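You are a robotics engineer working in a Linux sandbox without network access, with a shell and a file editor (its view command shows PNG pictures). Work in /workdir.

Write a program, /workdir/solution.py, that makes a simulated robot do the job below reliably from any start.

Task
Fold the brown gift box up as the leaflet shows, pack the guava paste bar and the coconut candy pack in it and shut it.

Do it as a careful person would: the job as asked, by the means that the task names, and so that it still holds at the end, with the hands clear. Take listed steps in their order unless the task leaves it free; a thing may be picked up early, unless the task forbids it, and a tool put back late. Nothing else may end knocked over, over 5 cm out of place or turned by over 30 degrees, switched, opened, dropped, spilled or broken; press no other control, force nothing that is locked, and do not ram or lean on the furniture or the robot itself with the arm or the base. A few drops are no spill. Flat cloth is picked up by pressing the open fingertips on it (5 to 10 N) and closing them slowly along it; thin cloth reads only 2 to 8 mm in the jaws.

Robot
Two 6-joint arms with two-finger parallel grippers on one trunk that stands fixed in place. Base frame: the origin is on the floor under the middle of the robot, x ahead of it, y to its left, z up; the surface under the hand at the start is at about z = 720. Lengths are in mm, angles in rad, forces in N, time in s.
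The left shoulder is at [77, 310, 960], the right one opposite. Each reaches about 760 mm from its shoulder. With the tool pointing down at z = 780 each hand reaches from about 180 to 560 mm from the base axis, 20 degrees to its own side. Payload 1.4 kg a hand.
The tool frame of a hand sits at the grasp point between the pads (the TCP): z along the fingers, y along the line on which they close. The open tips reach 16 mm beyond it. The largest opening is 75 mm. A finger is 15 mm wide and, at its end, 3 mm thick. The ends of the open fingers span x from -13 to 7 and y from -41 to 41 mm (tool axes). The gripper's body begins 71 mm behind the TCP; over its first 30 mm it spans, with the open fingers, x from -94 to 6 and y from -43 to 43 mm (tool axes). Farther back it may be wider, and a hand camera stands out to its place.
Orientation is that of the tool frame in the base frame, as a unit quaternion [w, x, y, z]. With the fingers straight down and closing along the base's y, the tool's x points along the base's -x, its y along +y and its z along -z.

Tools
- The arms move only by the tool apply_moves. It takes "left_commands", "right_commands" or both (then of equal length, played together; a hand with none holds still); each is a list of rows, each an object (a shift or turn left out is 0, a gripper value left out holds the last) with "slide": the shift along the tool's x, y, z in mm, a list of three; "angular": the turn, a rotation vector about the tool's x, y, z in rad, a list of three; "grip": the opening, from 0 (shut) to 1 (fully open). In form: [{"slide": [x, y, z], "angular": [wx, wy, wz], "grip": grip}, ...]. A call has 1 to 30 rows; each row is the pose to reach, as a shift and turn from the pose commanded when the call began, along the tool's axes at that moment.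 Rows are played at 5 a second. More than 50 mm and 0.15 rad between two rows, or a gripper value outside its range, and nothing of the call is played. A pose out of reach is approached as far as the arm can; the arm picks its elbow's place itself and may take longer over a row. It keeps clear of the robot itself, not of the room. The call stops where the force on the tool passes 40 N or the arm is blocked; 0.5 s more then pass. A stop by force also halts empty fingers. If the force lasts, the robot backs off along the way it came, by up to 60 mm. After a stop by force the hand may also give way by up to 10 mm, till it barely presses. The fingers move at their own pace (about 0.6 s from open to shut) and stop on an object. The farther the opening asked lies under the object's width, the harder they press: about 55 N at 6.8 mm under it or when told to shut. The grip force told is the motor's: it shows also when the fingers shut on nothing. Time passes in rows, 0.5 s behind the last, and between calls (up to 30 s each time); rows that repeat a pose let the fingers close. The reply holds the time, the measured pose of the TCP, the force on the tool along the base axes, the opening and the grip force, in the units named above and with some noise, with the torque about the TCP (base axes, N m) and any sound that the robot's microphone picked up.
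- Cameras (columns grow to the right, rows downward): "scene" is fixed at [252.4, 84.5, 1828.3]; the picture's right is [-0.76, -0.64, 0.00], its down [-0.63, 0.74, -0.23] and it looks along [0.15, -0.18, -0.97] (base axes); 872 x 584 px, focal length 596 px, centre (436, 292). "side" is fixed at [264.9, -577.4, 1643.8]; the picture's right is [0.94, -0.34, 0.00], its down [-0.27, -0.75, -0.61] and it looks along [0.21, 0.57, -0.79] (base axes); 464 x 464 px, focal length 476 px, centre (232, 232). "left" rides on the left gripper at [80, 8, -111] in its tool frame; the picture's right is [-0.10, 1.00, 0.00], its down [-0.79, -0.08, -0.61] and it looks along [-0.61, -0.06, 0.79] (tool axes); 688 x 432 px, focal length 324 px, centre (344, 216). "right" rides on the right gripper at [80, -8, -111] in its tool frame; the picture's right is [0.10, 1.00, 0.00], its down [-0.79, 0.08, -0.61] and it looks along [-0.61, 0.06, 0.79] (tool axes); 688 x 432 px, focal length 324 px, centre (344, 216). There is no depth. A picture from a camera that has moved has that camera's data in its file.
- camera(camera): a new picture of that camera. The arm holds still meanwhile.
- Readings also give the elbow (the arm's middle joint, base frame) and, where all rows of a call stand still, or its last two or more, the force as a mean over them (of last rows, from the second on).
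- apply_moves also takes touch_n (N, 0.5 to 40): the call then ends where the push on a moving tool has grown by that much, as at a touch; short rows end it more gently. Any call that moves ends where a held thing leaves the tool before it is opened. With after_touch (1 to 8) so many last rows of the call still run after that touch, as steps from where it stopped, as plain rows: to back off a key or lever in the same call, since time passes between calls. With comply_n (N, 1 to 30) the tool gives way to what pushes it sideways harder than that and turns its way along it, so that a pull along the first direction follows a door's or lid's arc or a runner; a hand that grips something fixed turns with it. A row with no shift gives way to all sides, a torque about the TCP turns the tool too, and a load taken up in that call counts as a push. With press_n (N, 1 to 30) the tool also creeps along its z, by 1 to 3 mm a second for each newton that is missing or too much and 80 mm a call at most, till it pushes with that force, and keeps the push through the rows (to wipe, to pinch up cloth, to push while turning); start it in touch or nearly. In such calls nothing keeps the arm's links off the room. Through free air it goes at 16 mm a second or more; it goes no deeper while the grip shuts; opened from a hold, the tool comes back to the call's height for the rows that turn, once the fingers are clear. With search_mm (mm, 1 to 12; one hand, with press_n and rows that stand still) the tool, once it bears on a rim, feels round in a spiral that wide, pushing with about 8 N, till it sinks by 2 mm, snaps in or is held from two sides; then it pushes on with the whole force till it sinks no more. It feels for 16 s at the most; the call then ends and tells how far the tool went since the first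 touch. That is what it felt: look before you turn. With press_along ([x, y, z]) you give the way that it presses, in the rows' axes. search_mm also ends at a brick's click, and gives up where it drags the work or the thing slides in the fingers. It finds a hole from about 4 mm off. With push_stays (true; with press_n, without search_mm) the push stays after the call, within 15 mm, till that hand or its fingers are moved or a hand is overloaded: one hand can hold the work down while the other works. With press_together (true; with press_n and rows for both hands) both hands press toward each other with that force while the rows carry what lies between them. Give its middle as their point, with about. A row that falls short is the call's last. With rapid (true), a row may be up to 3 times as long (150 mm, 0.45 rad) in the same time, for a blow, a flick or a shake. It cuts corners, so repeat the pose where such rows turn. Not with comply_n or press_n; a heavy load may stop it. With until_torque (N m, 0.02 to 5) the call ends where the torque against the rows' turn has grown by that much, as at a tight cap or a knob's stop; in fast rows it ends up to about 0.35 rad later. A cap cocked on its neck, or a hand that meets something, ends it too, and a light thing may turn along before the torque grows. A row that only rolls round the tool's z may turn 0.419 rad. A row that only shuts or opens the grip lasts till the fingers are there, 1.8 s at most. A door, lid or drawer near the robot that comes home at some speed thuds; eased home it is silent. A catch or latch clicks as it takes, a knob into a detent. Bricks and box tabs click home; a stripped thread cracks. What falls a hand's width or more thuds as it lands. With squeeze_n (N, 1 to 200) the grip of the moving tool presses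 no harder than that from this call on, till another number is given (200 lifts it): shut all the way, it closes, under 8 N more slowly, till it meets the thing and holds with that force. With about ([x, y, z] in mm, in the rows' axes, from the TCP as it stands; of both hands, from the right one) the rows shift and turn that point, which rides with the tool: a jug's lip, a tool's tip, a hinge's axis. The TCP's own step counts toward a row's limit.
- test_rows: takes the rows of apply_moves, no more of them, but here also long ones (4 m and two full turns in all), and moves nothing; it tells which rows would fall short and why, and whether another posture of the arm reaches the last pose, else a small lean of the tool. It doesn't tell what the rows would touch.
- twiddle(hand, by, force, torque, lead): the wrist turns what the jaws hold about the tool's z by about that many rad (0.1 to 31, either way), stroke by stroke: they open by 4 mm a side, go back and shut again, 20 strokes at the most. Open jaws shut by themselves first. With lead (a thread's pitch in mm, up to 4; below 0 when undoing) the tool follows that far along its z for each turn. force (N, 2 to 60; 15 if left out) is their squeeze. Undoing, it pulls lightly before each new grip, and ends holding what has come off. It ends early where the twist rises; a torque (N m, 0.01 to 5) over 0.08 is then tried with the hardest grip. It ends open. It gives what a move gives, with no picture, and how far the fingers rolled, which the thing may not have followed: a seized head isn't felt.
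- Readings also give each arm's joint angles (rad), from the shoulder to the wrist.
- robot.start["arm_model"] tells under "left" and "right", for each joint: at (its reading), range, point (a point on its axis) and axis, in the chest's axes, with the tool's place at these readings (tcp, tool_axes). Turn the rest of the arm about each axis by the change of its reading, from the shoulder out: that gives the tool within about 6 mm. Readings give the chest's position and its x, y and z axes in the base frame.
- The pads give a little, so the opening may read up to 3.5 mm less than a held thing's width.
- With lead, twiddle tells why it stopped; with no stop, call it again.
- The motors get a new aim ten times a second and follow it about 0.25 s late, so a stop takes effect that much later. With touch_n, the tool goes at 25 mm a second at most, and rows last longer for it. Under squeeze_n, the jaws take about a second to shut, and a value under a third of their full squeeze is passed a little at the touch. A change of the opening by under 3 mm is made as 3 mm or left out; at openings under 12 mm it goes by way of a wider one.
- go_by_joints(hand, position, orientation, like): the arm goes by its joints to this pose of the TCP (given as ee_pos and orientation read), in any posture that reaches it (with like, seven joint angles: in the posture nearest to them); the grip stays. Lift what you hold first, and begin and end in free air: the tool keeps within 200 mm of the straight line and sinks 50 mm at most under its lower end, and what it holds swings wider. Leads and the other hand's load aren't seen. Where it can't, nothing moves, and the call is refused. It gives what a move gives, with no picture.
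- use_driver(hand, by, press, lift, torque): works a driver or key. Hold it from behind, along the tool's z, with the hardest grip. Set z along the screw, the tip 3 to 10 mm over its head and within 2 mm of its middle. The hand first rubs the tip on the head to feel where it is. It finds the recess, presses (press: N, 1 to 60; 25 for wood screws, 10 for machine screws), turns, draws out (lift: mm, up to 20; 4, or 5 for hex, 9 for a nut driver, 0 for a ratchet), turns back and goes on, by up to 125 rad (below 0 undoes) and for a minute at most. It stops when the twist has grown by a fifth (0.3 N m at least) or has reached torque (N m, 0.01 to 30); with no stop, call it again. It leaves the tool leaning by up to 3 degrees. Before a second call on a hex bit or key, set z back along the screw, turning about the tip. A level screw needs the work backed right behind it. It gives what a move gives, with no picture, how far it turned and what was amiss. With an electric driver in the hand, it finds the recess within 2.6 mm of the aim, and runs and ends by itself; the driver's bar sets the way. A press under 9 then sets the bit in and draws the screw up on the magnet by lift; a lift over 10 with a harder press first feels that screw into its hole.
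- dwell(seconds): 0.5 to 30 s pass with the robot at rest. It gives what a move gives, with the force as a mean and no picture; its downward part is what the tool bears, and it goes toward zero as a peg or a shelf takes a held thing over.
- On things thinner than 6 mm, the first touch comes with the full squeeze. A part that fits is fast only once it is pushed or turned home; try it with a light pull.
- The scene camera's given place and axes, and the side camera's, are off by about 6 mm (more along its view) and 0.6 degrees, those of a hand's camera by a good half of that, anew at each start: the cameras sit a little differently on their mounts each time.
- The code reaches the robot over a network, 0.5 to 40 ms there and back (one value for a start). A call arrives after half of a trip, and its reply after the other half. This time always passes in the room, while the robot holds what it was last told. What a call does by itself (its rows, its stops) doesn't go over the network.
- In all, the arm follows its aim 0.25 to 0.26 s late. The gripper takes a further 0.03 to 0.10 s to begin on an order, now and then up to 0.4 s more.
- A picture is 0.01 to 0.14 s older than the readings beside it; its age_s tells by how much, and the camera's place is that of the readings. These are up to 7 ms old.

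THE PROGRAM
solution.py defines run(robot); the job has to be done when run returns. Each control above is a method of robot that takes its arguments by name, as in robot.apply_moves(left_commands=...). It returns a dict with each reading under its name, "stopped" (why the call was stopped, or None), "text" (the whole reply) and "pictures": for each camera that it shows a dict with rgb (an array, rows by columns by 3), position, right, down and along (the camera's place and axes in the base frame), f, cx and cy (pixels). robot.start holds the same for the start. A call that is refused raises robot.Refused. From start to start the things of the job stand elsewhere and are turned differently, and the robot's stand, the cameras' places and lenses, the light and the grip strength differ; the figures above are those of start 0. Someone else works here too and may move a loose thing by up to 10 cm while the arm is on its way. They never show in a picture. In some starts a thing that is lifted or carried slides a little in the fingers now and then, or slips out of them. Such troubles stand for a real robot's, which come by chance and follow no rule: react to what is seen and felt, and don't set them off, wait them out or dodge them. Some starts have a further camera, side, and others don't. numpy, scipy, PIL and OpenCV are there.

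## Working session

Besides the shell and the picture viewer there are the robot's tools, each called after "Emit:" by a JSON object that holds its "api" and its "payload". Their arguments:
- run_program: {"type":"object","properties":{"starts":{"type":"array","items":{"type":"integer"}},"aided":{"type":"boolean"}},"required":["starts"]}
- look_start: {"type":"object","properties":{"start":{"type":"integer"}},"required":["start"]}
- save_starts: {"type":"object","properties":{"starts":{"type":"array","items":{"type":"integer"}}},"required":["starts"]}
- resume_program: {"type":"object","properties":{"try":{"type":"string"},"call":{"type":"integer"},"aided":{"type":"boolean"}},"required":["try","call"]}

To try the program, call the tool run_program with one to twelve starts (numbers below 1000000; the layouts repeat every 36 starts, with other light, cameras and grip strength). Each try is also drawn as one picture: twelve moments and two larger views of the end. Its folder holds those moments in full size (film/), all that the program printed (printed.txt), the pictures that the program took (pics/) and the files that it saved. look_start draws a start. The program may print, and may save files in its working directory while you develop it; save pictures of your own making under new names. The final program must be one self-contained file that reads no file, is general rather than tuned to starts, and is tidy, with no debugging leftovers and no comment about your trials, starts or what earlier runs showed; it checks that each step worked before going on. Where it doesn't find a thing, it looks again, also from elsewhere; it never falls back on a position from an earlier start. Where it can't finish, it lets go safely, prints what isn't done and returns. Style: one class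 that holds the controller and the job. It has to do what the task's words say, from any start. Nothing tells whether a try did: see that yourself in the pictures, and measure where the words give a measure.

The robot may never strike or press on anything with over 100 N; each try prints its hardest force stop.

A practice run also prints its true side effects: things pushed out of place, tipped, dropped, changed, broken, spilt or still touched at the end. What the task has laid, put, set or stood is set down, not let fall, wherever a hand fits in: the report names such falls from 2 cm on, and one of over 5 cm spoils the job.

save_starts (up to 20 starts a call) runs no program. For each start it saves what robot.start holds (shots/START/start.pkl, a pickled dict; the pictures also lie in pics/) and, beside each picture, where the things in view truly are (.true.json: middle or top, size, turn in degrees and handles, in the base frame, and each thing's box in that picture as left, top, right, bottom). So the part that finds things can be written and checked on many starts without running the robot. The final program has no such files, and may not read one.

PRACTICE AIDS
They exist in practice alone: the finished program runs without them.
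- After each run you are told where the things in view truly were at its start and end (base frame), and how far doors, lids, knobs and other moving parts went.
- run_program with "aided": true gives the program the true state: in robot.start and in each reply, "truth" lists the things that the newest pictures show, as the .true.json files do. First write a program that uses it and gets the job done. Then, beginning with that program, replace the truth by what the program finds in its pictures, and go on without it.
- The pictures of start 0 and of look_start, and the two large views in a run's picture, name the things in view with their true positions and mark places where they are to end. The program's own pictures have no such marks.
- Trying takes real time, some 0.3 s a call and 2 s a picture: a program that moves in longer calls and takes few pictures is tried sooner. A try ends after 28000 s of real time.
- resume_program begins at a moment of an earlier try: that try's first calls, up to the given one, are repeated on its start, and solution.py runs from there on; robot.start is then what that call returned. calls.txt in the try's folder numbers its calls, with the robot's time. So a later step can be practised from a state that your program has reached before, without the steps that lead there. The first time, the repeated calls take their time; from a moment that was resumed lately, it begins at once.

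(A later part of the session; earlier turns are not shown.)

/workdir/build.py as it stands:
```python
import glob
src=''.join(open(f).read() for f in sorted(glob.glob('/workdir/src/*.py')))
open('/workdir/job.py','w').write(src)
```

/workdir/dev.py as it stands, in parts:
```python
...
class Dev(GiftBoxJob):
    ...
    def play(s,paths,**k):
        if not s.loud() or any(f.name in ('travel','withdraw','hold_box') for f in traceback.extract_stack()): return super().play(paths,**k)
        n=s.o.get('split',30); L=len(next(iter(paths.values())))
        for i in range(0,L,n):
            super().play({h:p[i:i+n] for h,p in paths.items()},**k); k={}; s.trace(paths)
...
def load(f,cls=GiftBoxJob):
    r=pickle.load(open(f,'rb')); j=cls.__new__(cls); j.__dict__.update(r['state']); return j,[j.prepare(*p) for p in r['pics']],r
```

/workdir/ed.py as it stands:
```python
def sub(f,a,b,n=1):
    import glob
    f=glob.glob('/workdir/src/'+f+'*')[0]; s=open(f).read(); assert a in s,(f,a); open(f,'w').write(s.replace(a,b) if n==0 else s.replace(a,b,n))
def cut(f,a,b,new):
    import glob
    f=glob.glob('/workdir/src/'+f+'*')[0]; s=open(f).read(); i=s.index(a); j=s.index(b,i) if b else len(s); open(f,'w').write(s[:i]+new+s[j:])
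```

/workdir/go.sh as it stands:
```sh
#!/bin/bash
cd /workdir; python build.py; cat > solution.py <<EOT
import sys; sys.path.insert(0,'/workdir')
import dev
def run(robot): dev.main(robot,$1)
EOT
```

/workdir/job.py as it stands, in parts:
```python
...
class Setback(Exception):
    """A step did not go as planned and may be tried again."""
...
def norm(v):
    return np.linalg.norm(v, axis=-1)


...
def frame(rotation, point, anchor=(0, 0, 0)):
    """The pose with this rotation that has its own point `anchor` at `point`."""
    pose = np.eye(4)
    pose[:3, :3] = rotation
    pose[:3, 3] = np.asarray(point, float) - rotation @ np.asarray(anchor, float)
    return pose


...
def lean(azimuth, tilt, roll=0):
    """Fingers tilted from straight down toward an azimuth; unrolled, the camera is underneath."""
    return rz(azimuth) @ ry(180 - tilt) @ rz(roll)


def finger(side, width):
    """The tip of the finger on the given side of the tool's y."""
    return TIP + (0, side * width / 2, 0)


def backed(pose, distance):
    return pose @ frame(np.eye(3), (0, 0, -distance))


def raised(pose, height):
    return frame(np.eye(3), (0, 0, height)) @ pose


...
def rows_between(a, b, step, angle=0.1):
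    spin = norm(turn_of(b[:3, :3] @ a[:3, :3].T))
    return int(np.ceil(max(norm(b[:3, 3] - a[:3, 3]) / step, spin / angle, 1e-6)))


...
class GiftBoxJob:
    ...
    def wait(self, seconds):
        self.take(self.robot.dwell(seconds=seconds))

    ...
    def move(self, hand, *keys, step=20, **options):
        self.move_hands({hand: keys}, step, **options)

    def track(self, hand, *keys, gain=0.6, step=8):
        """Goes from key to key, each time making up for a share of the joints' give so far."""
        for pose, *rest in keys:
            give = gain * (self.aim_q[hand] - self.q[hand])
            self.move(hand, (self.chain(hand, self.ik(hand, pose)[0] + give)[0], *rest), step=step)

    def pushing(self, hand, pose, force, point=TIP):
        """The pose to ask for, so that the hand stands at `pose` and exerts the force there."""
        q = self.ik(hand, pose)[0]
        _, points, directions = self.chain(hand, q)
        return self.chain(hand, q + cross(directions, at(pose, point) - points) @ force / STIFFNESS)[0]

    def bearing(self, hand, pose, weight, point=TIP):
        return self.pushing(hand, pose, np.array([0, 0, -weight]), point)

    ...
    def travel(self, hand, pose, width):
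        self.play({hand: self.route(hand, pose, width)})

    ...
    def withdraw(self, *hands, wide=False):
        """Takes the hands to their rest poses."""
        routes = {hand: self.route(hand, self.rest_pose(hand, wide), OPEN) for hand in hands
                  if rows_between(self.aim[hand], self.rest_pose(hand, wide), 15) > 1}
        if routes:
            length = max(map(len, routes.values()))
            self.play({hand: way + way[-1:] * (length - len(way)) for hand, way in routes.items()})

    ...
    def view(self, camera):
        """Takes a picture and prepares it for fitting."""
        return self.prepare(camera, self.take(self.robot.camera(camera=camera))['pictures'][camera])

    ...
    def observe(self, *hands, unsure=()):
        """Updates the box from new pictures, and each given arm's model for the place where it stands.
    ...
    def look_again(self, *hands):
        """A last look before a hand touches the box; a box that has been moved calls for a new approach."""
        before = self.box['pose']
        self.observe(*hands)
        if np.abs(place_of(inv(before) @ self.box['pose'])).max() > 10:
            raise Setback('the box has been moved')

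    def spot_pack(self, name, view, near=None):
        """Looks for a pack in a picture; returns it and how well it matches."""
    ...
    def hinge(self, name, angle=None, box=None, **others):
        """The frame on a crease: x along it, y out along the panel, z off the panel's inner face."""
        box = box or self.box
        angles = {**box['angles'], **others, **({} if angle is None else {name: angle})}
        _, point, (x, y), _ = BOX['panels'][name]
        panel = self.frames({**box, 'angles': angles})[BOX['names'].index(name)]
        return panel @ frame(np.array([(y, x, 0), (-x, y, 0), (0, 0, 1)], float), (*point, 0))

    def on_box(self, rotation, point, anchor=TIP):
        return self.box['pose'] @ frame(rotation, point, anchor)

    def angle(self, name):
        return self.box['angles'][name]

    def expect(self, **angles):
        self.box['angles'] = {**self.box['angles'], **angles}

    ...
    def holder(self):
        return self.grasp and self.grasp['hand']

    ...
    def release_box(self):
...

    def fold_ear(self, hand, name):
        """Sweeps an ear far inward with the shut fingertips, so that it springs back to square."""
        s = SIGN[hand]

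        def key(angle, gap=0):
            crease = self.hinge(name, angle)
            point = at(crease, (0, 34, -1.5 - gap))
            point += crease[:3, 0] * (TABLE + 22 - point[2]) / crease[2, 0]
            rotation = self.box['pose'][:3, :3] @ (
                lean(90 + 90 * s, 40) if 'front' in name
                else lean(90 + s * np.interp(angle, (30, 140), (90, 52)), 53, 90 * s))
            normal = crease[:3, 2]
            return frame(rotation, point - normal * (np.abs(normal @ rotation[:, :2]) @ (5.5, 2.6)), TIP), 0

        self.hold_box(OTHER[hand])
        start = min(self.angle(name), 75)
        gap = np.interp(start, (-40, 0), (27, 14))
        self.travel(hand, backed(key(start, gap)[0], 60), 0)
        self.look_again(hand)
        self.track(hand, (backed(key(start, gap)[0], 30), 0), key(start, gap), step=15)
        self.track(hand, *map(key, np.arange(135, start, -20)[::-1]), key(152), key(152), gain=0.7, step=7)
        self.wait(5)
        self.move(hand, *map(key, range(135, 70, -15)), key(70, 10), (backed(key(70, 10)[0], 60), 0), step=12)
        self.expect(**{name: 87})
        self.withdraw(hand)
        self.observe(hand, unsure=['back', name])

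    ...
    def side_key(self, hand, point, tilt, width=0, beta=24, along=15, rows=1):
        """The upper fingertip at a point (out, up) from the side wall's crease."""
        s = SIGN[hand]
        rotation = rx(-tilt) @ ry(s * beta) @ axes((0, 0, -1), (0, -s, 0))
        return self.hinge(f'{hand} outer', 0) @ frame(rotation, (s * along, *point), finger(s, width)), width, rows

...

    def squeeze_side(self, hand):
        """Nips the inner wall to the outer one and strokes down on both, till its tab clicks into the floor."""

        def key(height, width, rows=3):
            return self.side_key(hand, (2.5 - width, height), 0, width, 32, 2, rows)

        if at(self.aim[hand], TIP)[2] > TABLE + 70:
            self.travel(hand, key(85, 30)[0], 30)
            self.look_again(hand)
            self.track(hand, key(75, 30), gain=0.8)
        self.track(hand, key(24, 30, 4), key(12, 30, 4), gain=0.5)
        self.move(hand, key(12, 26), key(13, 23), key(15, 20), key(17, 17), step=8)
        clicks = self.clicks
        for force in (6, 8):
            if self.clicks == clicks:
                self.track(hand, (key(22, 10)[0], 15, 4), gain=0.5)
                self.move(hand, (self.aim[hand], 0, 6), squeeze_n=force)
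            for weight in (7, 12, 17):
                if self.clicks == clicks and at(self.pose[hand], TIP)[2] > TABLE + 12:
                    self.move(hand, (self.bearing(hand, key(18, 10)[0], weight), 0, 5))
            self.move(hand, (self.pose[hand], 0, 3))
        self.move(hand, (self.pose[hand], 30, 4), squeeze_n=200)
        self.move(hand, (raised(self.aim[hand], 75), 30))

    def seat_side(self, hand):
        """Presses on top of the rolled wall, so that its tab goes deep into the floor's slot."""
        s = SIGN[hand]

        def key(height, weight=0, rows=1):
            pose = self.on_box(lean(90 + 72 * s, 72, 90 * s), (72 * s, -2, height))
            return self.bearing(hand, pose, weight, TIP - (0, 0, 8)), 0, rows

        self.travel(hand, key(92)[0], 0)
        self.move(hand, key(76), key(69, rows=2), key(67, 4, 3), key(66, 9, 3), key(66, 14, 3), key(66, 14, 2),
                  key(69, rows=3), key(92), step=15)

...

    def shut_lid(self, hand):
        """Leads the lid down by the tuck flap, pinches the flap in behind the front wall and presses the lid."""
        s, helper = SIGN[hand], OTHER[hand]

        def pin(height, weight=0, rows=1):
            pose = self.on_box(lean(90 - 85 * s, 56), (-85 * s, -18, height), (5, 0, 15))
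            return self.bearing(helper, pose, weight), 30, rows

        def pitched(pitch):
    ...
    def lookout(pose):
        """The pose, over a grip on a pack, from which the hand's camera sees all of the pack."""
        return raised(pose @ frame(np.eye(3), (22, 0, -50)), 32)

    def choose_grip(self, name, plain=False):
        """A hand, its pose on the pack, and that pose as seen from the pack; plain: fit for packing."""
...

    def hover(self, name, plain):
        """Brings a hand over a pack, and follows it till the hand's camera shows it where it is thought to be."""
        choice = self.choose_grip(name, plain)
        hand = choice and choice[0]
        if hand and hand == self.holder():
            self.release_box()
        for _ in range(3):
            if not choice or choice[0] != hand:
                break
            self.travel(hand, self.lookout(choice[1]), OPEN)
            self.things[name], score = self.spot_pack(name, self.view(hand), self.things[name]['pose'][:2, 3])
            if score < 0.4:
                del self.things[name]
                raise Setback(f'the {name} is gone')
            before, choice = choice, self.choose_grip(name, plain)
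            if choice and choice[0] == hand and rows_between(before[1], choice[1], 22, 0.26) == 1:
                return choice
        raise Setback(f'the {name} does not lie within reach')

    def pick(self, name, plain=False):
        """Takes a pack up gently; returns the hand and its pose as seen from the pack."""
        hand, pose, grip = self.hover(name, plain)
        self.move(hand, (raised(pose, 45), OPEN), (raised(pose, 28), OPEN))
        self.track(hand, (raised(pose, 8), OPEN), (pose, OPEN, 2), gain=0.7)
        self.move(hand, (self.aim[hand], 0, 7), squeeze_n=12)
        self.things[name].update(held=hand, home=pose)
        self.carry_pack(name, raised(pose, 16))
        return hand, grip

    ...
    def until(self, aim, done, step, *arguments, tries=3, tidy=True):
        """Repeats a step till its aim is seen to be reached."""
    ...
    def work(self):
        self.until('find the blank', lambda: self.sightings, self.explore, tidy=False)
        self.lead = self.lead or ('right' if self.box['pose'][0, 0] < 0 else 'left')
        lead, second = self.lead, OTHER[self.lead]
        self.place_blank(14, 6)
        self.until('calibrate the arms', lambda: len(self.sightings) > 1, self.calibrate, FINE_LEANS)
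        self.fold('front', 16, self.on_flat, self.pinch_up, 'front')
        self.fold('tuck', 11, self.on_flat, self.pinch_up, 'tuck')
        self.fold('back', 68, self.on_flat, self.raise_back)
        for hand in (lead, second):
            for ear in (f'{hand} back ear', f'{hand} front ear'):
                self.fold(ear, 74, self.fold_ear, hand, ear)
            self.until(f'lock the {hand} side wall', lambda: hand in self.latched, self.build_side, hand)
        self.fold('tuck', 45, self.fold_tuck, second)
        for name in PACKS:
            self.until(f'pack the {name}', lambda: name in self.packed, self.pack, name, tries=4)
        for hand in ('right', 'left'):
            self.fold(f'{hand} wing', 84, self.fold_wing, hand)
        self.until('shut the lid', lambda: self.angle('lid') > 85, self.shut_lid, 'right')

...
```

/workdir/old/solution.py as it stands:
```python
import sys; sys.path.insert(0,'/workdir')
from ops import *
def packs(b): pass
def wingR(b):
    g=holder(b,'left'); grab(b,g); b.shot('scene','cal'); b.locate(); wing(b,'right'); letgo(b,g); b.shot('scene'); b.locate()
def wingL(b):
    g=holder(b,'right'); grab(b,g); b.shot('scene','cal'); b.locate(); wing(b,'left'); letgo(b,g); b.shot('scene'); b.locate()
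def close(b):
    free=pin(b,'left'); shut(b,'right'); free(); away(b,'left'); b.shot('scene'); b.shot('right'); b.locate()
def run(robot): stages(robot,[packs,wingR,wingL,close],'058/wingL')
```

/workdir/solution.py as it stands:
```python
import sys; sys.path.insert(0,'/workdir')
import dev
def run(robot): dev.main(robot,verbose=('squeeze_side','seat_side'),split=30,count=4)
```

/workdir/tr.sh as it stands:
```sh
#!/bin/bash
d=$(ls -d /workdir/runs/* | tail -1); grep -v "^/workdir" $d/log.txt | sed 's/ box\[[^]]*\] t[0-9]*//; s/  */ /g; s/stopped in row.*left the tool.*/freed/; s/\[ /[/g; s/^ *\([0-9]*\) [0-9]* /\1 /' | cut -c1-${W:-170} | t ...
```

```bash
cd /workdir; W=130 ./tr.sh 200 | grep -v "hold_box\|look_again" | sed 's/fold_ear //; s/squeeze_side //' | head -90
```

```text
219 ck 219
219 ## lock the left side wall cpu 1
250 . l[-73.4 1.5 29.2] lag[-4.2 -5.4 -8.3] w28.8 Linner=54 Lstrip=99 Louter=90 Lbe=90 Lfe=90 back=87 front=90 Rbe=-1
251 . l[-72.8 3.7 19.4] lag[-5.1 -8.7 -10.1] w28.6 Linner=59
252 !! ['freed
253 . l[-78.7 4.1 20.3] lag[-3.4 -6.3 -2. ] w16.6 Linner=96 Lstrip=75 Louter=89
254 !! ['freed
255 . l[-85.1 -5.1 20.8] lag[-2.3 -0.3 1.6] w14.7 Linner=107 Lstrip=70
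256 . l[-85.1 -5.4 21.1] lag[-2.5 -0.3 1.1] w8.6 Linner=109 Lstrip=71 Louter=90
257 . l[-84.7 -6.6 19.2] lag[-16. -23.5 -22.4] w8.6 
258 . l[-84.2 -8.3 18.2] lag[-27.8 -42.5 -35.4] w8.6 
259 . l[-86.6 -9. 16.6] lag[-36.9 -63.1 -45.9] w8.6 
260 . l[-85.5 -5.2 20.6] lag[-1.3 -4.1 -4.1] w8.6 
261 . l[-85.2 -6.8 20.7] lag[-1.1 2.5 0.6] w14.7 Lstrip=70
262 . l[-85.1 -6.4 20.7] lag[-1.4 1.9 0.5] w9.0 Lstrip=70 front=89
263 . l[-86. -7.2 18.9] lag[-14.7 -22.9 -22.2] w9.0 
264 . l[-84.9 -9.1 17.8] lag[-27. -41.7 -35. ] w9.0 
265 . l[-86.8 -10. 16.3] lag[-36.7 -62.1 -45.6] w9.0 Linner=108 Lstrip=72
266 . l[-84.8 -6.6 20.5] lag[-2.2 -3.7 -4.3] w9.0 
267 . l[-83.9 -10. 19. ] lag[-1.1 3.2 1.4] w29.9 Linner=104 Lstrip=76
268 . l[-85.2 -9.2 91.7] lag[0.1 2.2 3.5] w29.9 
270 !! ['heard: click']
270 . seat_side l[-70.4 -3.5 91. ] lag[-1.7 1.3 0.9] w0.0 Linner=84 Lstrip=95 back=88
273 obs build_side [421.8 -0.3 -89.8] l[0.1 -0.6 2.1] err[-5.8 2.7 -0. ] Linner=84(+8) Lstrip=95(-7) Lfe=89 back=88 front=89 Rbe=-
273 ck 273
273 ## fold the right back ear panel cpu 2
311 obs [421.6 1.1 -89.6] r[0.4 0.5 1.2] err[-6. 1.1 0.6] Linner=84(+8) Lstrip=95(-7) Louter=90 Lbe=89 Lfe=89 back=89 fro
311 ck 311
311 ## fold the right front ear panel cpu 4
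330 obs [421.7 1.2 -89.5] r[0.4 0.4 0.7] err[-5.9 0.8 0.6] Linner=85(+7) Lstrip=95(-7) Louter=90 Lbe=89 Lfe=90 back=89 fr
330 ck 330
330 ## lock the right side wall cpu 5
347 . r[75. -1.9 25.6] lag[-0. 0.9 -3. ] w30.1 Rinner=54 Rstrip=99 Router=90 Rbe=90 Rfe=90
348 . r[75.4 -0.4 16.6] lag[0.3 -1.5 -4.7] w30.1 Rinner=59
349 !! ['freed
350 !! ['freed
351 . r[82. -3.3 16.6] lag[0.2 1. 1.7] w17.1 Rinner=104 Rstrip=71
352 . r[83.4 -4.4 18.1] lag[2.4 2.6 6.1] w14.2 
353 . r[85.3 -4.4 19.4] lag[0.7 2.3 4.7] w8.6 Rinner=108
354 . r[84.5 -5.8 17.6] lag[16.2 -24.7 -21.6] w8.6 
355 . r[85.6 -7.2 16.5] lag[26.4 -44.2 -34.9] w8.6 
356 . r[86.2 -8.1 15.7] lag[37.5 -64.8 -46.5] w8.6 Rstrip=72
357 . r[85.3 -4.2 18.7] lag[1.1 -4.2 -3.2] w8.6 
358 . r[86. -7.1 18.8] lag[0.2 2.8 3. ] w14.6 Rinner=103 Rstrip=76 Rwing=-1
359 . r[85.6 -7. 18.8] lag[0.7 2.4 2.8] w9.0 Rstrip=78
360 . r[86.1 -8.2 17.1] lag[14.6 -22.2 -21.1] w9.0 
361 . r[85.8 -9.2 16.3] lag[26.3 -42.2 -34.7] w9.0 Rinner=102
362 . r[85.7 -11.5 15.1] lag[38. -61.4 -46. ] w9.0 Rstrip=79
363 . r[84.4 -7.6 18.1] lag[1.5 -4.1 -3.2] w9.0 
364 . r[83.2 -7.7 18.7] lag[1.4 -0.2 -0.7] w30.1 Rinner=100
365 . r[84.3 -9. 90.2] lag[0.4 0.9 2.6] w30.1 
367 !! ['heard: click']
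367 . seat_side r[71.1 -1.3 91.5] lag[0.9 -0.8 0.4] w0.0 Rinner=84 Rstrip=95
370 obs build_side [424.6 2.5 -89.7] r[-0.9 0.8 2.2] err[-6. 1.5 0.4] Linner=85(+7) Lstrip=95(-7) Rinner=84(+8) Louter=90 Lbe=89 R
370 ck 370
370 END cpu 6
```

```bash
cd /workdir; cat > e.py <<'E'
from ed import *
cut('f','    def squeeze_side','    def seat_side','''    def squeeze_side(self, hand):
        """One finger backs the outer wall's top; the other pushes the inner wall home and strokes it down."""

        def key(height, width, rows=3, tilt=0):
            return self.side_key(hand, (2.5 - width, height), tilt, width, 32, 2, rows)

        def stroke(outward, weight):
            pose = self.side_key(hand, (-8, 20), -6, 14.5, 32, 2)[0]
            force = self.box['pose'][:3, :3] @ (SIGN[hand] * outward, 0, -weight)
            return self.pushing(hand, pose, force), 14.5, 4

        if at(self.aim[hand], TIP)[2] > TABLE + 70:
            self.travel(hand, key(85, 30)[0], 30)
            self.look_again(hand)
            self.track(hand, key(75, 30), gain=0.8)
        self.track(hand, key(24, 30, 4), key(12, 30, 4), gain=0.5)
        self.move(hand, key(12, 26), key(13, 23), key(15, 20), key(17, 17, tilt=-3), step=8)
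        clicks = self.clicks
        for outward in (5, 8):
            if self.clicks == clicks:
                self.track(hand, stroke(0, 0), stroke(0, 0))
                self.move(hand, stroke(outward, 0))
            for weight in (3, 6, 9, 12):
                if self.clicks == clicks and at(self.pose[hand], TIP)[2] > TABLE + 12:
                    self.move(hand, stroke(outward, weight))
        self.move(hand, (self.pose[hand], 14.5, 3), key(20, 30, 4))
        self.move(hand, (raised(self.aim[hand], 75), 30))

''')
E
python e.py; ./go.sh "verbose=('squeeze_side','seat_side'),split=30,count=4"
```

```text
(no output)
```

Emit:
{"api": "resume_program", "payload": {"try": "069_start19", "call": 219, "aided": true}}

```text
start 19: the program ran to its end; ended at 586 s after 138 calls; force stops 0; side effects: sweets box front is still touched; picture: runs/074_start19/film.png
truly, at the start (base frame, mm): brown gift box middle [337.0, 17.0, 721.0], turned -71.0 degrees; guava paste bar middle [584.0, 294.0, 730.0], turned 7.0 degrees; brown gift box inside top [341.0, 19.0, 723.0], turned -71.0 degrees; coconut candy pack middle [570.0, -366.0, 729.0], turned -40.0 degrees; brown gift box left inner wall middle [276.0, 196.0, 721.0], turned to -0.0 degrees (shut 90.0, open 0.0); brown gift box left wall top middle [287.0, 164.0, 721.0], turned to -0.0 degrees (shut 90.0, open 0.0); brown gift box right inner wall middle [398.0, -161.0, 721.0], turned to -0.0 degrees (shut 90.0, open 0.0); brown gift box left outer wall middle [298.0, 131.0, 721.0], turned to -0.0 degrees (shut 90.0, open 0.0); brown gift box left back ear middle [379.0, 145.0, 721.0], turned to 0.0 degrees (shut 90.0, open 0.0)
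truly, at the end (base frame, mm): brown gift box middle [428.0, -3.0, 722.0], turned -90.0 degrees; guava paste bar middle [584.0, 294.0, 730.0], turned 7.0 degrees; brown gift box inside top [432.0, -3.0, 723.0], turned -90.0 degrees; coconut candy pack middle [570.0, -366.0, 729.0], turned -40.0 degrees; brown gift box left wall top middle [429.0, 82.0, 784.0], turned to 94.7 degrees (shut 90.0, open 0.0); brown gift box left inner wall middle [429.0, 79.0, 753.0], turned to 84.6 degrees (shut 90.0, open 0.0); brown gift box left outer wall middle [429.0, 86.0, 753.0], turned to 89.6 degrees (shut 90.0, open 0.0); brown gift box front wall middle [376.0, -2.0, 753.0], turned to 89.1 degrees (shut 90.0, open 0.0); brown gift box left back ear middle [458.0, 82.0, 752.0], turned to 89.4 degrees (shut 90.0, open 0.0); brown gift box back wall middle [480.0, -3.0, 753.0], turned to 89.4 degrees (shut 90.0, open 0.0); brown gift box left lid wing middle [482.0, 97.0, 834.0], turned to 0.2 degrees (shut 90.0, open 0.0); brown gift box lid middle [482.0, -3.0, 835.0], turned to -1.2 degrees (shut 90.0, open 0.0); brown gift box right front ear middle [398.0, -88.0, 752.0], turned to 89.4 degrees (shut 90.0, open 0.0); brown gift box right inner wall middle [427.0, -84.0, 753.0], turned to 84.5 degrees (shut 90.0, open 0.0); brown gift box right wall top middle [427.0, -88.0, 784.0], turned to 94.8 degrees (shut 90.0, open 0.0); brown gift box right outer wall middle [427.0, -91.0, 753.0], turned to 89.6 degrees (shut 90.0, open 0.0)
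truly, parts that move: brown gift box left inner wall turns from 90 (shut) to 0 (open) degrees: -0 at the start, -0 to 109.1 on the way, 84.6 at the end; brown gift box left wall top turns from 90 (shut) to 0 (open) degrees: -0 at the start, -0 to 99.2 on the way, 94.7 at the end; brown gift box right inner wall turns from 90 (shut) to 0 (open) degrees: -0 at the start, -0 to 109.1 on the way, 84.5 at the end; brown gift box left outer wall turns from 90 (shut) to 0 (open) degrees: -0 at the start, -0 to 90.4 on the way, 89.6 at the end; brown gift box left back ear turns from 90 (shut) to 0 (open) degrees: 0 at the start, 0 to 90.1 on the way, 89.4 at the end; brown gift box right front ear turns from 90 (shut) to 0 (open) degrees: 0.1 at the start, 0.1 to 155.6 on the way, 89.4 at the end; brown gift box front wall turns from 90 (shut) to 0 (open) degrees: 89.8 at the start, 73.9 to 90.3 on the way, 89.1 at the end; brown gift box right outer wall turns from 90 (shut) to 0 (open) degrees: 0.2 at the start, 0.2 to 90.4 on the way, 89.6 at the end
```

```bash
cd /workdir; W=130 ./tr.sh 200 | grep -v "hold_box\|look_again\|fold_ear\|ck \|freed" | sed 's/squeeze_side //' | head -90
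```

```text
250 . l[-72.5 1.7 28.4] lag[-5.7 -5.3 -7.8] w28.6 Linner=54 Lstrip=99 Louter=90 Lbe=90 Lfe=90 back=87 front=90 Rbe=-1
251 . l[-72.6 4. 18.8] lag[-6. -9. -9.3] w28.6 Linner=59
253 . l[-81.6 -2.4 19.5] lag[-0.5 0.1 -0.7] w17.3 Linner=106 Lstrip=70
254 . l[-82.2 -2.6 20. ] lag[-5.5 0.5 1.7] w14.7 
255 . l[-83.3 -2.1 20.2] lag[-7.4 0.1 3. ] w14.9 Linner=108 Lstrip=69
257 . l[-90.6 -1.9 20.2] lag[-33.3 -10.9 -4.3] w14.7 Linner=109 Lstrip=71
258 . l[-90.7 -2.4 19. ] lag[-38.1 -21.3 -11.8] w14.7 Linner=104 Lstrip=77
259 . l[-90.9 -3.2 17.5] lag[-43. -31.7 -18.4] w14.7 Linner=100 Lstrip=80
260 !! ['heard: click']
260 . l[-91. -6.8 12.6] lag[-48.1 -39.5 -21. ] w14.7 back=88
261 . l[-80.4 -5.8 17.4] lag[4.7 3.5 3.9] w30.6 Linner=99
262 . l[-80.1 -4.8 91.5] lag[4.3 2.4 4.7] w30.6 
264 . seat_side l[-74.7 -5.5 89. ] lag[2.7 3.4 2.9] w0.0 Linner=84 Lstrip=95
267 obs build_side [421.2 -1.2 -89.3] l[-0. -0.5 2.1] err[-6.3 3.1 0.3] Linner=84(+8) Lstrip=95(-7) Lfe=89 back=88 front=90 Rbe=-1
305 ## fold the right front ear panel cpu 4
341 . r[74.5 -2. 26.4] lag[1.7 1.5 -3.4] w29.1 Rinner=55 Rstrip=99 front=89 Router=90 Rbe=90 Rfe=90 Rwing=-1
342 . r[74.6 -0.5 16.1] lag[2. -1.1 -4.5] w29.0 Rinner=60
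343 . r[79.8 -1.5 17.8] lag[2.4 -0.7 1. ] w17.6 Rinner=98 Rstrip=74
345 . r[84.2 -2.3 20.3] lag[4.7 -0.4 2.6] w14.1 Rinner=109 Rstrip=69
346 . r[84.7 -2.5 20.5] lag[5.5 0. 3.3] w14.2 front=90
347 . r[90.7 -3.3 19.6] lag[32.8 -9.4 -3.7] w14.1 Rstrip=72
348 . r[91.2 -4.3 18.8] lag[37.2 -19.5 -11.8] w14.1 Rinner=107 Rstrip=74
349 . r[91.7 -5.1 16.5] lag[41.7 -30.2 -17.8] w14.1 Rinner=101 Rstrip=79 front=89
350 !! ['heard: click']
350 . r[91.6 -6.7 13.6] lag[47. -40.2 -22.7] w14.2 Rinner=100 Rstrip=80
351 . r[77.1 -6.4 18.8] lag[-1.5 4.2 2.6] w30.1 Rinner=99
352 . r[76.8 -5.1 92. ] lag[-1. 2.6 4.2] w30.1 
354 . seat_side r[72.3 -4.2 90.9] lag[-0.3 2. 1. ] w0.0 Rinner=84 Rstrip=95 lid=-1
357 obs build_side [421.7 -1.6 -90.3] r[-0.8 1.3 -0.4] err[-6.6 0.9 0.4] Linner=85(+7) Lstrip=95(-7) Rinner=84(+8) Louter=90 Lbe=8
357 END cpu 5
```

```bash
cd /workdir; for r in 069_start26 069_start29 063_start15; do echo $r; sed -n '/## pack the guava/,$p' runs/$r/log.txt | grep -v "hold_box\|ck " | sed 's/ [LR]\(strip\|inner\|outer\|fe\|be\)=[-0-9]*\(([-+0-9]*)\)\?//g; s/\] [lr]\[.*err/] err/; s/  */ /g' | cut -c1-200 | grep -v "pack/\|look_again"; done
```

```text
069_start26
423 714 ## fold the right wing panel cpu 58
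455 754 obs fold_wing [425.4 1.7 -89.6] err[-1.9 2.1 0.6] lid=-26 back=90 front=90
455 754 ## fold the left wing panel cpu 60
492 803 obs fold_wing [425.1 1.5 -90.3] err[-0.6 2.5 0.4] Rwing=96 lid=-25(+3) back=90 front=90
492 803 ## shut the lid cpu 64
497 812 obs shut_lid/release_box [424.8 1.6 -90.5] err[-1.2 2.1 0.5] Rwing=96 Lwing=96
515 837 !! ['stopped in row 2 (right hand): the held thing left the tool; the commanded pose is now the measured one']
530 859 obs shut_lid [424.1 -0.4 -90.7] err[-2.4 2.6 0.3] Rwing=94(+3) Lwing=123(-30)
530 859 END cpu 69
069_start29
371 636 SETBACK the guava paste bar is not in the fingers in ['pack', 'pick', 'carry_pack', 'check_hold']
376 640 obs recover/back_off [417.4 -1.1 -89.4] err[3.9 0.9 0.6]
376 640 ## move the guava paste bar aside cpu 48
383 663 obs park/drag [417.4 -1.2 -89.3] err[3.8 0.8 0.5] front=90 back=89 lid=-28 tuck=63
425 726 ## fold the right wing panel cpu 52
457 767 obs fold_wing [416.4 -0. -88.6] err[3.9 1. 0.4] front=90 back=90 lid=-27
457 767 ## fold the left wing panel cpu 54
494 815 obs fold_wing [412.9 -0.5 -89.3] err[3.5 1.2 0.2] front=90 Rwing=98 back=90 lid=-26
494 815 ## shut the lid cpu 57
499 823 obs shut_lid/release_box [413. -0.5 -89.1] err[ 4. 1. -0.1] Rwing=98 Lwing=94
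517 848 !! ['stopped in row 2 (right hand): the held thing left the tool; the commanded pose is now the measured one']
520 852 !! ['stopped in row 2 (right hand): the held thing left the tool; the commanded pose is now the measured one']
533 872 obs shut_lid [417.1 -3.2 -90.1] err[ 2.6 1.3 -0.1] Rwing=97(-4) Lwing=94
533 872 END cpu 62
063_start15
354 609 SETBACK the guava paste bar is not in the fingers in ['pack', 'pick', 'carry_pack', 'check_hold']
359 612 obs back_off [417.2 2.5 -87.8] err[-9.8 -5.5 -0.8]
403 679 ## fold the right wing panel cpu 42
435 719 obs fold_wing [417.4 3.3 -86.5] err[-9. -5.7 0. ] front=90 back=90 lid=-27
435 719 ## fold the left wing panel cpu 44
472 767 obs fold_wing [413. 3.7 -87. ] err[-9.6 -4.2 -0.4] front=90 back=90 Rwing=97 lid=-26
472 767 ## shut the lid cpu 47
477 776 obs shut_lid/release_box [413.9 3.4 -86.8] err[-8.6 -5.1 -0.8] Rwing=97 Lwing=97
509 821 obs shut_lid [412.3 3.3 -86.6] err[-10.7 -5.7 -0.6] Rwing=93 Lwing=97
509 821 ## shut the lid cpu 54
541 871 obs shut_lid [396.4 -1.2 -97. ] err[-10.1 -4.7 -0. ] Rwing=93 Lwing=97
541 871 END cpu 58
```

```bash
cd /workdir; ./go.sh "verbose=('shut_lid',),split=30,tries=1"; sed -i "s/('travel','withdraw','hold_box')/('travel','withdraw','hold_box','release_box')/" dev.py; sed -i "s/txt+=f\" box{place_of(B)} t{s.robot.T\['box'\]\['tilt'\]:.0f} \"/txt+=''.join(f' {k[0]}{at(inv(B),s.robot.T[k][\"centre\"])}' for k in PACKS if s.o.get('tp') and k in s.robot.T and not s.robot.T[k].get('old'))+f\" box{place_of(B)} t{s.robot.T['box']['tilt']:.0f} \"/" dev.py; grep -n "box{place_of" dev.py | cut -c1-200; sed -n '/## pack the guava/,/## pack the coco/p' runs/069_start29/log.txt | grep -v "obs" | cut -c1-200; ./go.sh "verbose=('shut_lid',),split=30,tries=1,tp=1"
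```

```text
70:            txt+=''.join(f' {k[0]}{at(inv(B),s.robot.T[k]["centre"])}' for k in PACKS if s.o.get('tp') and k in s.robot.T and not s.robot.T[k].get('old'))+f" box{place_of(B)} t{s.robot.T['box']['ti
359  614 ## pack the guava paste bar cpu 42
366  624    pack guava left 0.58 [349.4 406.   -0.3] err[ 3.4 -1.  -0.3]
371  636    SETBACK the guava paste bar is not in the fingers in ['pack', 'pick', 'carry_pack', 'check_hold']
376  640   ## move the guava paste bar aside cpu 48
383  663 ## pack the guava paste bar cpu 49
385  665    pack guava left 0.57 [401.9 373.4  -1.3] err[2.9 0.4 0.7]
404  693 ck 404
404  693 ## pack the coconut candy pack cpu 51
```

Emit:
{"api": "resume_program", "payload": {"try": "069_start26", "call": 492, "aided": true}}

```text
start 26: the program ran to its end; ended at 855 s after 37 calls; force stops 0; side effects: none; picture: runs/075_start26/film.png
truly, at the start (base frame, mm): brown gift box middle [545.0, 3.0, 721.0], turned 73.0 degrees; guava paste bar middle [579.0, 349.0, 730.0], turned 37.0 degrees; brown gift box inside top [542.0, 4.0, 723.0], turned 73.0 degrees; coconut candy pack middle [471.0, -385.0, 729.0], turned -156.0 degrees; brown gift box right lid wing middle [418.0, 147.0, 721.0], turned to 0.0 degrees (shut 90.0, open 0.0); brown gift box tuck flap middle [314.0, 75.0, 721.0], turned to -0.0 degrees (shut 90.0, open 0.0); brown gift box lid middle [388.0, 52.0, 721.0], turned to -0.0 degrees (shut 90.0, open 0.0); brown gift box right back ear middle [499.0, 130.0, 721.0], turned to 0.0 degrees (shut 90.0, open 0.0); brown gift box back wall middle [466.0, 28.0, 721.0], turned to -0.0 degrees (shut 90.0, open 0.0); brown gift box left lid wing middle [359.0, -44.0, 721.0], turned to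 0.0 degrees (shut 90.0, open 0.0); brown gift box right outer wall middle [581.0, 118.0, 721.0], turned to -0.0 degrees (shut 90.0, open 0.0); brown gift box right wall top middle [591.0, 151.0, 721.0], turned to -0.0 degrees (shut 90.0, open 0.0); brown gift box left back ear middle [436.0, -76.0, 721.0], turned to 0.0 degrees (shut 90.0, open 0.0); brown gift box right inner wall middle [601.0, 183.0, 721.0], turned to -0.0 degrees (shut 90.0, open 0.0); brown gift box right front ear middle [655.0, 82.0, 721.0], turned to -0.0 degrees (shut 90.0, open 0.0); brown gift box left outer wall middle [510.0, -112.0, 721.0], turned to -0.0 degrees (shut 90.0, open 0.0)
truly, at the end (base frame, mm): brown gift box middle [426.0, -1.0, 722.0], turned -91.0 degrees; guava paste bar middle [431.0, -3.0, 733.0], turned -90.0 degrees; brown gift box inside top [430.0, -1.0, 723.0], turned -91.0 degrees; coconut candy pack middle [434.0, -7.0, 752.0], turned -91.0 degrees; brown gift box left wall top middle [427.0, 84.0, 784.0], turned to 94.9 degrees (shut 90.0, open 0.0); brown gift box right wall top middle [425.0, -86.0, 784.0], turned to 94.6 degrees (shut 90.0, open 0.0); brown gift box left front ear middle [397.0, 85.0, 752.0], turned to 89.4 degrees (shut 90.0, open 0.0); brown gift box left outer wall middle [427.0, 88.0, 753.0], turned to 89.6 degrees (shut 90.0, open 0.0); brown gift box right outer wall middle [425.0, -89.0, 753.0], turned to 89.6 degrees (shut 90.0, open 0.0); brown gift box right front ear middle [395.0, -86.0, 752.0], turned to 89.4 degrees (shut 90.0, open 0.0); brown gift box left lid wing middle [425.0, 74.0, 769.0], turned to 95.9 degrees (shut 90.0, open 0.0); brown gift box right lid wing middle [423.0, -75.0, 769.0], turned to 96.3 degrees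 (shut 90.0, open 0.0); brown gift box left inner wall middle [426.0, 80.0, 753.0], turned to 84.5 degrees (shut 90.0, open 0.0); brown gift box right inner wall middle [425.0, -82.0, 753.0], turned to 84.7 degrees (shut 90.0, open 0.0); brown gift box right back ear middle [453.0, -86.0, 751.0], turned to 89.5 degrees (shut 90.0, open 0.0); brown gift box left back ear middle [455.0, 84.0, 751.0], turned to 89.5 degrees (shut 90.0, open 0.0)
truly, parts that move: brown gift box right lid wing turns from 90 (shut) to 0 (open) degrees: 0 at the start, -1.3 to 166.2 on the way, 96.3 at the end; brown gift box tuck flap turns from 90 (shut) to 0 (open) degrees: -0 at the start, -0 to 116.2 on the way, 97 at the end; brown gift box lid turns from 90 (shut) to 0 (open) degrees: -0 at the start, -51.3 to 81.6 on the way, 81.3 at the end; brown gift box right back ear turns from 90 (shut) to 0 (open) degrees: 0 at the start, -69.7 to 147 on the way, 89.5 at the end; brown gift box back wall turns from 90 (shut) to 0 (open) degrees: -0 at the start, -0.1 to 158.5 on the way, 90.6 at the end; brown gift box left lid wing turns from 90 (shut) to 0 (open) degrees: 0 at the start, 0 to 165.1 on the way, 95.9 at the end; brown gift box right outer wall turns from 90 (shut) to 0 (open) degrees: -0 at the start, -0 to 90.4 on the way, 89.6 at the end; brown gift box right wall top turns from 90 (shut) to 0 (open) degrees: -0 at the start, -0 to 99.5 on the way, 94.6 at the end
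```

```bash
cd /workdir; W=170 ./tr.sh 200 | grep -v "hold_box\|look_again\|ck " | sed 's/shut_lid //; s/ [LR]\(strip\|inner\|outer\|fe\|be\)=[-0-9]*\(([-+0-9]*)\)\?//g' | head -90; python - <<'E'
import pickle,glob
for f in sorted(glob.glob('/workdir/runs/069_start29/rec/obs3[67]*.pkl')):
    r=pickle.load(open(f,'rb')); t=r['T']['guava paste bar']; print(f[-10:],t['centre'],t['yaw'],t.get('old'))
E
sed -n '365,377p' runs/069_start29/calls.txt
```

```text
492 ## shut the lid cpu 1
497 obs shut_lid/release_box [424.9 1.3 -90.4] r[0. -1. 0.9] err[-1.1 2.3 0.6] Rwing=96 Lwing=96 Lstr
501 . l[-82.9 -17.2 85.2] lag[3.3 3.7 2.6] w29.8 g[0.3 5.4 13. ] c[-0.7 6.4 32. ] Rwing=96 tuck=56 lid=-25 back=90 Lwing=96 
502 . l[-84. -18.2 73.3] lag[4.4 3.2 2.7] w29.8 g[0.3 5.4 13. ] c[-0.7 6.4 32. ]
503 . l[-83.6 -20.7 68.1] lag[-32.7 -37.9 -51.7] w29.8 g[0.3 5.4 13. ] c[-0.7 6.4 32. ] 
507 . r[10.7 111.4 204.2] lag[-1.2 0.5 2. ] w72.0 g[0.3 5.4 13. ] c[-0.7 6.4 32. ] 
508 . r[9.7 86.3 197.7] lag[-0.2 -4.5 -3.4] w72.0 g[0.3 5.4 13. ] c[-0.7 6.4 32. ] tuck=69 lid=-16
509 . r[10. 63.7 188.2] lag[0.1 -8.6 -6. ] w72.0 g[0.3 5.4 13. ] c[-0.7 6.4 32. ] tuck=80 lid=-7
510 . r[10.3 36.2 170.8] lag[0.1 -4. -4.2] w72.0 g[0.3 5.4 13. ] c[-0.7 6.4 32. ] tuck=87 lid=8
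511 . r[10.6 17.9 158.4] lag[-0.2 -1.5 -4.6] w72.0 g[0.3 5.4 13. ] c[-0.7 6.4 32. ] lid=20
512 . r[11. 0.6 143.8] lag[-0.8 -1.7 -5.9] w60.2 g[0.3 5.4 13. ] c[-0.7 6.4 32. ] tuck=95 lid=29
513 . r[12.7 -19.3 115.8] lag[3.9 1. -3.3] w49.0 g[-0. 5.5 13. ] c[-1.1 6.5 32. ] tuck=102 lid=42
514 . r[13.4 -20.2 104.4] lag[5.3 5.3 -5.7] w38.1 g[-0. 5.5 13. ] c[-1.1 6.5 32. ] tuck=114 lid=50 Lwing=97
515 . r[12.9 -23.3 95. ] lag[6. 7.9 -5.5] w35.8 g[-0. 5.5 13. ] c[-1.1 6.5 32. ] tuck=116 lid=58
516 . r[12.7 -25.1 87.3] lag[6. 7.4 -2.7] w35.5 g[-0. 5.5 13. ] c[-1.1 6.5 32. ] lid=65
517 . r[12.6 -27. 82.5] lag[5.9 4.5 -1.6] w35.2 g[-0. 5.5 13. ] c[-1.1 6.5 32. ] lid=69
518 . r[12.8 -29.8 79.9] lag[3.8 -3.4 -6.6] w42.9 g[-0. 5.5 13. ] c[-1.1 7.5 32. ] tuck=106 lid=71 Lwing=99
519 . r[11.7 -30.5 82.8] lag[5.1 -16.7 -10.3] w55.0 g[-0. 4.5 13. ] c[-1.1 6.5 32. ] tuck=104 lid=65 Lwing=97 front=88
520 . r[10.3 -43.5 90.1] lag[6.7 -18.2 -13.5] w70.4 g[-0. 4.5 13. ] c[-1.1 6.5 32. ] 
521 . r[10.4 -47.4 79.7] lag[7.4 -16.8 -16.1] w70.1 g[-0. 4.5 13. ] c[-1.1 6.5 32. ] tuck=101 lid=74 Lwing=107
522 . r[11.5 -48.8 71.1] lag[20.8 -30.7 -33.4] w70.1 g[1. 5.5 13. ] c[4.9 8.6 32. ] tuck=97 lid=81 Lwing=114 front=89
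524 . r[13.3 -53.8 149.6] lag[-3.2 1.8 3.4] w70.1 g[1.9 5.6 13. ] c[5.8 8.6 32. ] Lwing=98
525 . l[-84.4 -23.6 108.7] lag[2.2 5.6 5.3] w29.8 g[1.9 5.6 13. ] c[5.8 8.6 32. ] Lwing=96
529 obs [422.9 1.4 -90.3] l[-0.9 0.3 2.9] r[0.7 -0.2 2.5] err[-3.1 2.4 0.7] Rwing=96 Lwing=96(-4) Lout
529 ## shut the lid cpu 6
529 END cpu 6
obs364.pkl [346.0, 407.0, 730.0] 0.0 None
obs376.pkl [295.0, 432.0, 730.0] -2.0 None
365 624.4 s apply_moves
366 624.4 s camera
367 626.0 s apply_moves
368 627.1 s apply_moves
369 628.0 s apply_moves
370 634.8 s apply_moves
371 636.2 s apply_moves
372 638.3 s apply_moves
373 639.9 s apply_moves
374 639.9 s camera
375 639.9 s camera
376 640.0 s camera
377 650.2 s apply_moves
```

```bash
cd /workdir; cat > e.py <<'E'
from ed import *
cut('f','    def shut_lid',None,'''    def lid_rotation(self, hand, pitch):
        return self.box['pose'][:3, :3] @ rx(pitch) @ lean(90 + 90 * SIGN[hand], np.interp(pitch, (10, 40), (32, 18)))

    def lid_key(self, hand, lid, force=1.5, height=0, width=70, pitch=10):
        """The rear fingertip on the lid's outside."""
        s = SIGN[hand]
        crease, tip = self.hinge('lid', lid), finger(-s, width)
        pose = frame(self.lid_rotation(hand, pitch), at(crease, (10 * s, 70, -3.5)) + (0, 0, height), tip)
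        return self.pushing(hand, pose, force * crease[:3, 2], tip), width, 2

    def tuck_in(self, hand):
        """Leads the lid down by the tuck flap, and pinches the flap in behind the front wall."""
        s, helper = SIGN[hand], OTHER[hand]

        def pin(height, weight=0, rows=1):
            pose = self.on_box(lean(90 - 85 * s, 56), (-85.5 * s, -26, height), (5, 0, 15))
            return self.bearing(helper, pose, weight), 30, rows

        def on_tuck(lid, tuck, radius, width, pitch, height=0, force=(0, 0), rows=1):
            point = at(self.hinge('tuck', tuck, lid=lid), (10 * s, radius, -1.5)) + (0, 0, height)
            pose = frame(self.lid_rotation(hand, pitch), point, finger(s, width))
            return self.pushing(hand, pose, self.hinge('lid', lid)[:3, :3] @ (0, -force[0], force[1])), width, rows

        def pinched(lid, tuck, radius, gap=0):
            pose = inv(self.hinge('lid', lid)) @ on_tuck(lid, tuck, radius, 0, lid - 18)[0]
            width = min((at(pose, TIP)[2] + 3) / abs(pose[2, 1]) + gap, 72)
            return on_tuck(lid, tuck, radius, width, lid - 18, force=(2, 1), rows=2)

        self.release_box()
        self.travel(helper, pin(110)[0], 30)
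        self.look_again(helper)
        self.track(helper, pin(80), pin(70), gain=0.8)
        self.move(helper, pin(65, rows=2), pin(64, 14, 4))
        self.travel(hand, on_tuck(self.angle('lid'), self.angle('tuck') - 5, 36, 72, 18, 40)[0], 72)
        self.look_again(hand)
        lid, tuck = self.angle('lid'), self.angle('tuck')
        stages = [*np.linspace((min(lid, 10), tuck + 5, 36, 72, 18), (10, 80, 36, 72, 8), 4)[1:],
                  (20, 84, 38, 72, 8), (30, 90, 38, 60, 12)]
        self.track(hand, on_tuck(lid, tuck, 36, 72, 18, 8), *[on_tuck(*stage) for stage in stages if stage[0] > lid],
                   pinched(38, 100, 38, 6), pinched(44, 120, 38), pinched(52, 124, 37), pinched(58, 122, 36),
                   pinched(64, 118, 34), gain=0.5)
        self.track(hand, self.lid_key(hand, 66, width=42, pitch=38), self.lid_key(hand, 68, width=55, pitch=24),
                   self.lid_key(hand, 70), gain=0.3)
        self.move(helper, pin(66, rows=3), (raised(backed(pin(66)[0], 50), 20), 30))

    def shut_lid(self, hand):
        """Presses the lid home; first tucks its flap in, unless that is done."""
        if self.angle('lid') > 68:
            self.travel(hand, self.lid_key(hand, self.angle('lid'), 0, 50)[0], 70)
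            self.look_again(hand)
        else:
            self.tuck_in(hand)
        self.track(hand, self.lid_key(hand, 80), self.lid_key(hand, 88), gain=0.4)
        self.move(hand, self.lid_key(hand, 90, 4), self.lid_key(hand, 90, 8), self.lid_key(hand, 90, 8), step=8)
        self.wait(3)
        self.move(hand, *[self.lid_key(hand, 90, 0, height) for height in (0, 30, 90)], step=10)
        self.expect(lid=89, tuck=90)
        self.withdraw(*HANDS)
        self.observe(*HANDS, unsure=['lid', 'tuck'])
''')
sub('h',"self.until('shut the lid', lambda: self.angle('lid') > 85, self.shut_lid, 'right')","self.until('shut the lid', lambda: self.angle('lid') > 87, self.shut_lid, 'right', tries=4)")
cut('g','    def hover','    def pick','''    def hover(self, name, plain):
        """Brings a hand close over a pack, following it till the hand's camera shows it where it is thought to be."""
        choice = self.choose_grip(name, plain)
        hand, doubted = choice and choice[0], False
        if hand and hand == self.holder():
            self.release_box()
        for _ in range(5):
            if not choice or choice[0] != hand:
                break
            self.travel(hand, self.lookout(choice[1]), OPEN)
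            pack, score = self.spot_pack(name, self.view(hand), self.things[name]['pose'][:2, 3])
            if score < 0.4:
                del self.things[name]
                raise Setback(f'the {name} is gone')
            self.things[name] = pack
            before, choice = choice, self.choose_grip(name, plain)
            if choice and choice[0] == hand and rows_between(before[1], choice[1], 22, 0.26) == 1:
                self.track(hand, (raised(choice[1], 45), OPEN), (raised(choice[1], 26), OPEN), step=15)
                close, score = self.spot_pack(name, self.view(hand), pack['pose'][:2, 3])
                if doubted or score > 0.35 and norm(close['pose'][:2, 3] - pack['pose'][:2, 3]) < 15:
                    return choice
                doubted = True
        raise Setback(f'the {name} does not lie within reach')

''')
sub('g','''        self.move(hand, (raised(pose, 45), OPEN), (raised(pose, 28), OPEN))
''','')
E
python e.py; ./go.sh "verbose=('shut_lid',),split=30,tries=2"; for s in 7 17; do sed -n '/## calibrate/,/## fold the back/p' runs/069_start$s/log.txt | grep -v "ck " | sed 's/  */ /g' | cut -c1-200; done
```

```text
100 157 ## calibrate the arms cpu 18
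101 157 obs calibrate [399.1 8.7 177.2] err[-5.2 1.2 -0. ] 
135 198 no sighting right
146 212 obs calibrate [399.1 8.8 177.1] err[-5.9 1.8 0.1] 
146 212 adjust 1s l1.0 l1.0 l1.7 l2.1 l0.6 l1.2 l2.5 r1.4 r2.1 r0.5 r1.0 r0.9 r2.5 s7.6
146 212 left [ 0.3 -0.4 0. 2.7 0.8 -0.1] [ 6.1 1.6 -2.6] [-0.1 -0.6 -0.1] [-0.2 0.2 0. ] [-0. -0.2 -0.2]
146 212 right [ 0.5 0.4 -0.5 0.4 -0.1 1.9] [-1.6 -2.3 -2.6] [-0.4 -1.2 0.1] [-0.3 -0.1 0. ] [ 0. -0.7 0.1]
146 212 box err [ 9.5 -1.3 0.2] scene [6. 7.1 1.5] [-0.6 0.5 -0.5]
146 212 ## fold the front panel cpu 24
150 221 obs pinch_up/look_again [396.3 9.2 177.1] r[0.2 0.5 1.4] err[-8.2 1.9 0.2] 
153 232 !! ['stopped in row 18 (right hand): the force on the tool passed its limit at 40 N (the readings are from after the stop); the commanded pose is now the m']
153 232 SETBACK a move was stopped: stopped in row 18 (right hand): the force on the tool passed its limit at 40 N (the readings are from after the stop); the commanded pose is now the measured one in
158 237 obs recover/back_off [394.8 5.5 177.4] l[0.2 0.2 0.3] r[0.6 1.8 0.6] err[-8.5 1.6 0.1] front=16
158 237 ## fold the front panel cpu 39
162 256 obs pinch_up/look_again [395. 5.8 177.4] r[ 0.8 -0.5 1.3] err[-8.5 1.8 0.1] front=16
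165 266 !! ['stopped in row 12 (right hand): the held thing left the tool; the commanded pose is now the measured one']
173 281 obs pinch_up [395. 1.5 177.8] l[0.1 1.6 0.9] r[0.4 1.9 0.5] err[-8.3 2.2 0.3] front=18
177 285 obs pinch_up/look_again [395.1 1.5 177.9] r[ 1.9 -0.2 1.3] err[-8.4 2. 0.2] front=18
187 304 obs pinch_up [394.8 -2. 177.5] l[0.1 1. 0.7] r[0.2 1.9 0.4] err[-8.7 1.8 0.2] front=18
191 308 obs pinch_up/look_again [394.9 -2. 177.6] r[ 2.5 -0.4 0.6] err[-8.6 1.7 0.2] front=18
194 317 !! ['stopped in row 9 (right hand): the held thing left the tool; the commanded pose is now the measured one']
202 329 obs pinch_up [395.1 1.9 177.1] l[0.2 1. 0.7] r[0.4 1.9 0.3] err[-8.8 1.5 0.3] front=18
206 333 obs pinch_up/look_again [395.2 1.9 177.2] r[2.3 1. 0.9] err[-8.8 1.7 0.4] front=18
216 352 obs pinch_up [394.5 6.8 176.8] l[0.1 1.7 0.8] r[-0.1 1.9 0.2] err[-8.4 1.8 0.1] tuck=20 front=18
 76 114 ## calibrate the arms cpu 15
 77 114 obs calibrate [397. -7.4 0.6] err[-3. -3.9 -0.4] 
122 169 obs calibrate [397. -7.4 0.6] err[-3. -3.4 -0.4] 
122 169 adjust 1s l1.6 l1.6 l1.3 l0.7 l0.9 l0.8 l2.5 r1.2 r0.9 r2.4 r1.4 r0.8 r0.5 r1.6 s5.5
122 169 left [ 0.1 -0.6 -0.6 -0.4 -1.3 3.2] [-1.6 2.5 -1.2] [ 0.3 -0.2 -0. ] [ 0.1 0.1 -0.3] [ 0.3 0. -0.2]
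122 169 right [ 0.1 -0.4 -0.2 0.9 0.3 -4.2] [ 1.8 -1.8 -3.3] [-0.2 -0.7 0. ] [-0.1 -0.2 -0. ] [-0. -0.2 0.1]
122 169 box err [-4.2 -3.8 -0.4] scene [0. 2.6 7.4] [-0.2 -0.2 0.3]
122 169 ## fold the front panel cpu 21
126 178 obs pinch_up/look_again [396. -8.2 0.6] l[0.5 1.2 0.3] err[-4.2 -4.7 -0.4] 
136 201 obs pinch_up [397.5 -3.5 0.5] l[0.6 1.9 0.9] r[0.1 0.4 0.5] err[-4.5 -4. -0.5] 
136 201 ## fold the front panel cpu 22
140 207 obs pinch_up/look_again [397.7 -3.6 0.5] l[0.3 0.2 0.6] err[-4.3 -4.1 -0.5] 
150 230 obs pinch_up [398. 0.8 0.2] l[-0.2 1.5 0.8] r[0.1 0.8 0.9] err[-4.5 -3.7 -0.1] 
154 234 obs pinch_up/look_again [398.1 0.7 0.2] l[-2.1 0.5 1.5] err[-4.4 -3.8 -0.2] 
164 254 obs pinch_up [397.9 -0.2 0.2] l[-0.1 0.8 0.8] r[0.1 0.7 0.9] err[-4.2 -3.7 -0.1] tuck=20
```

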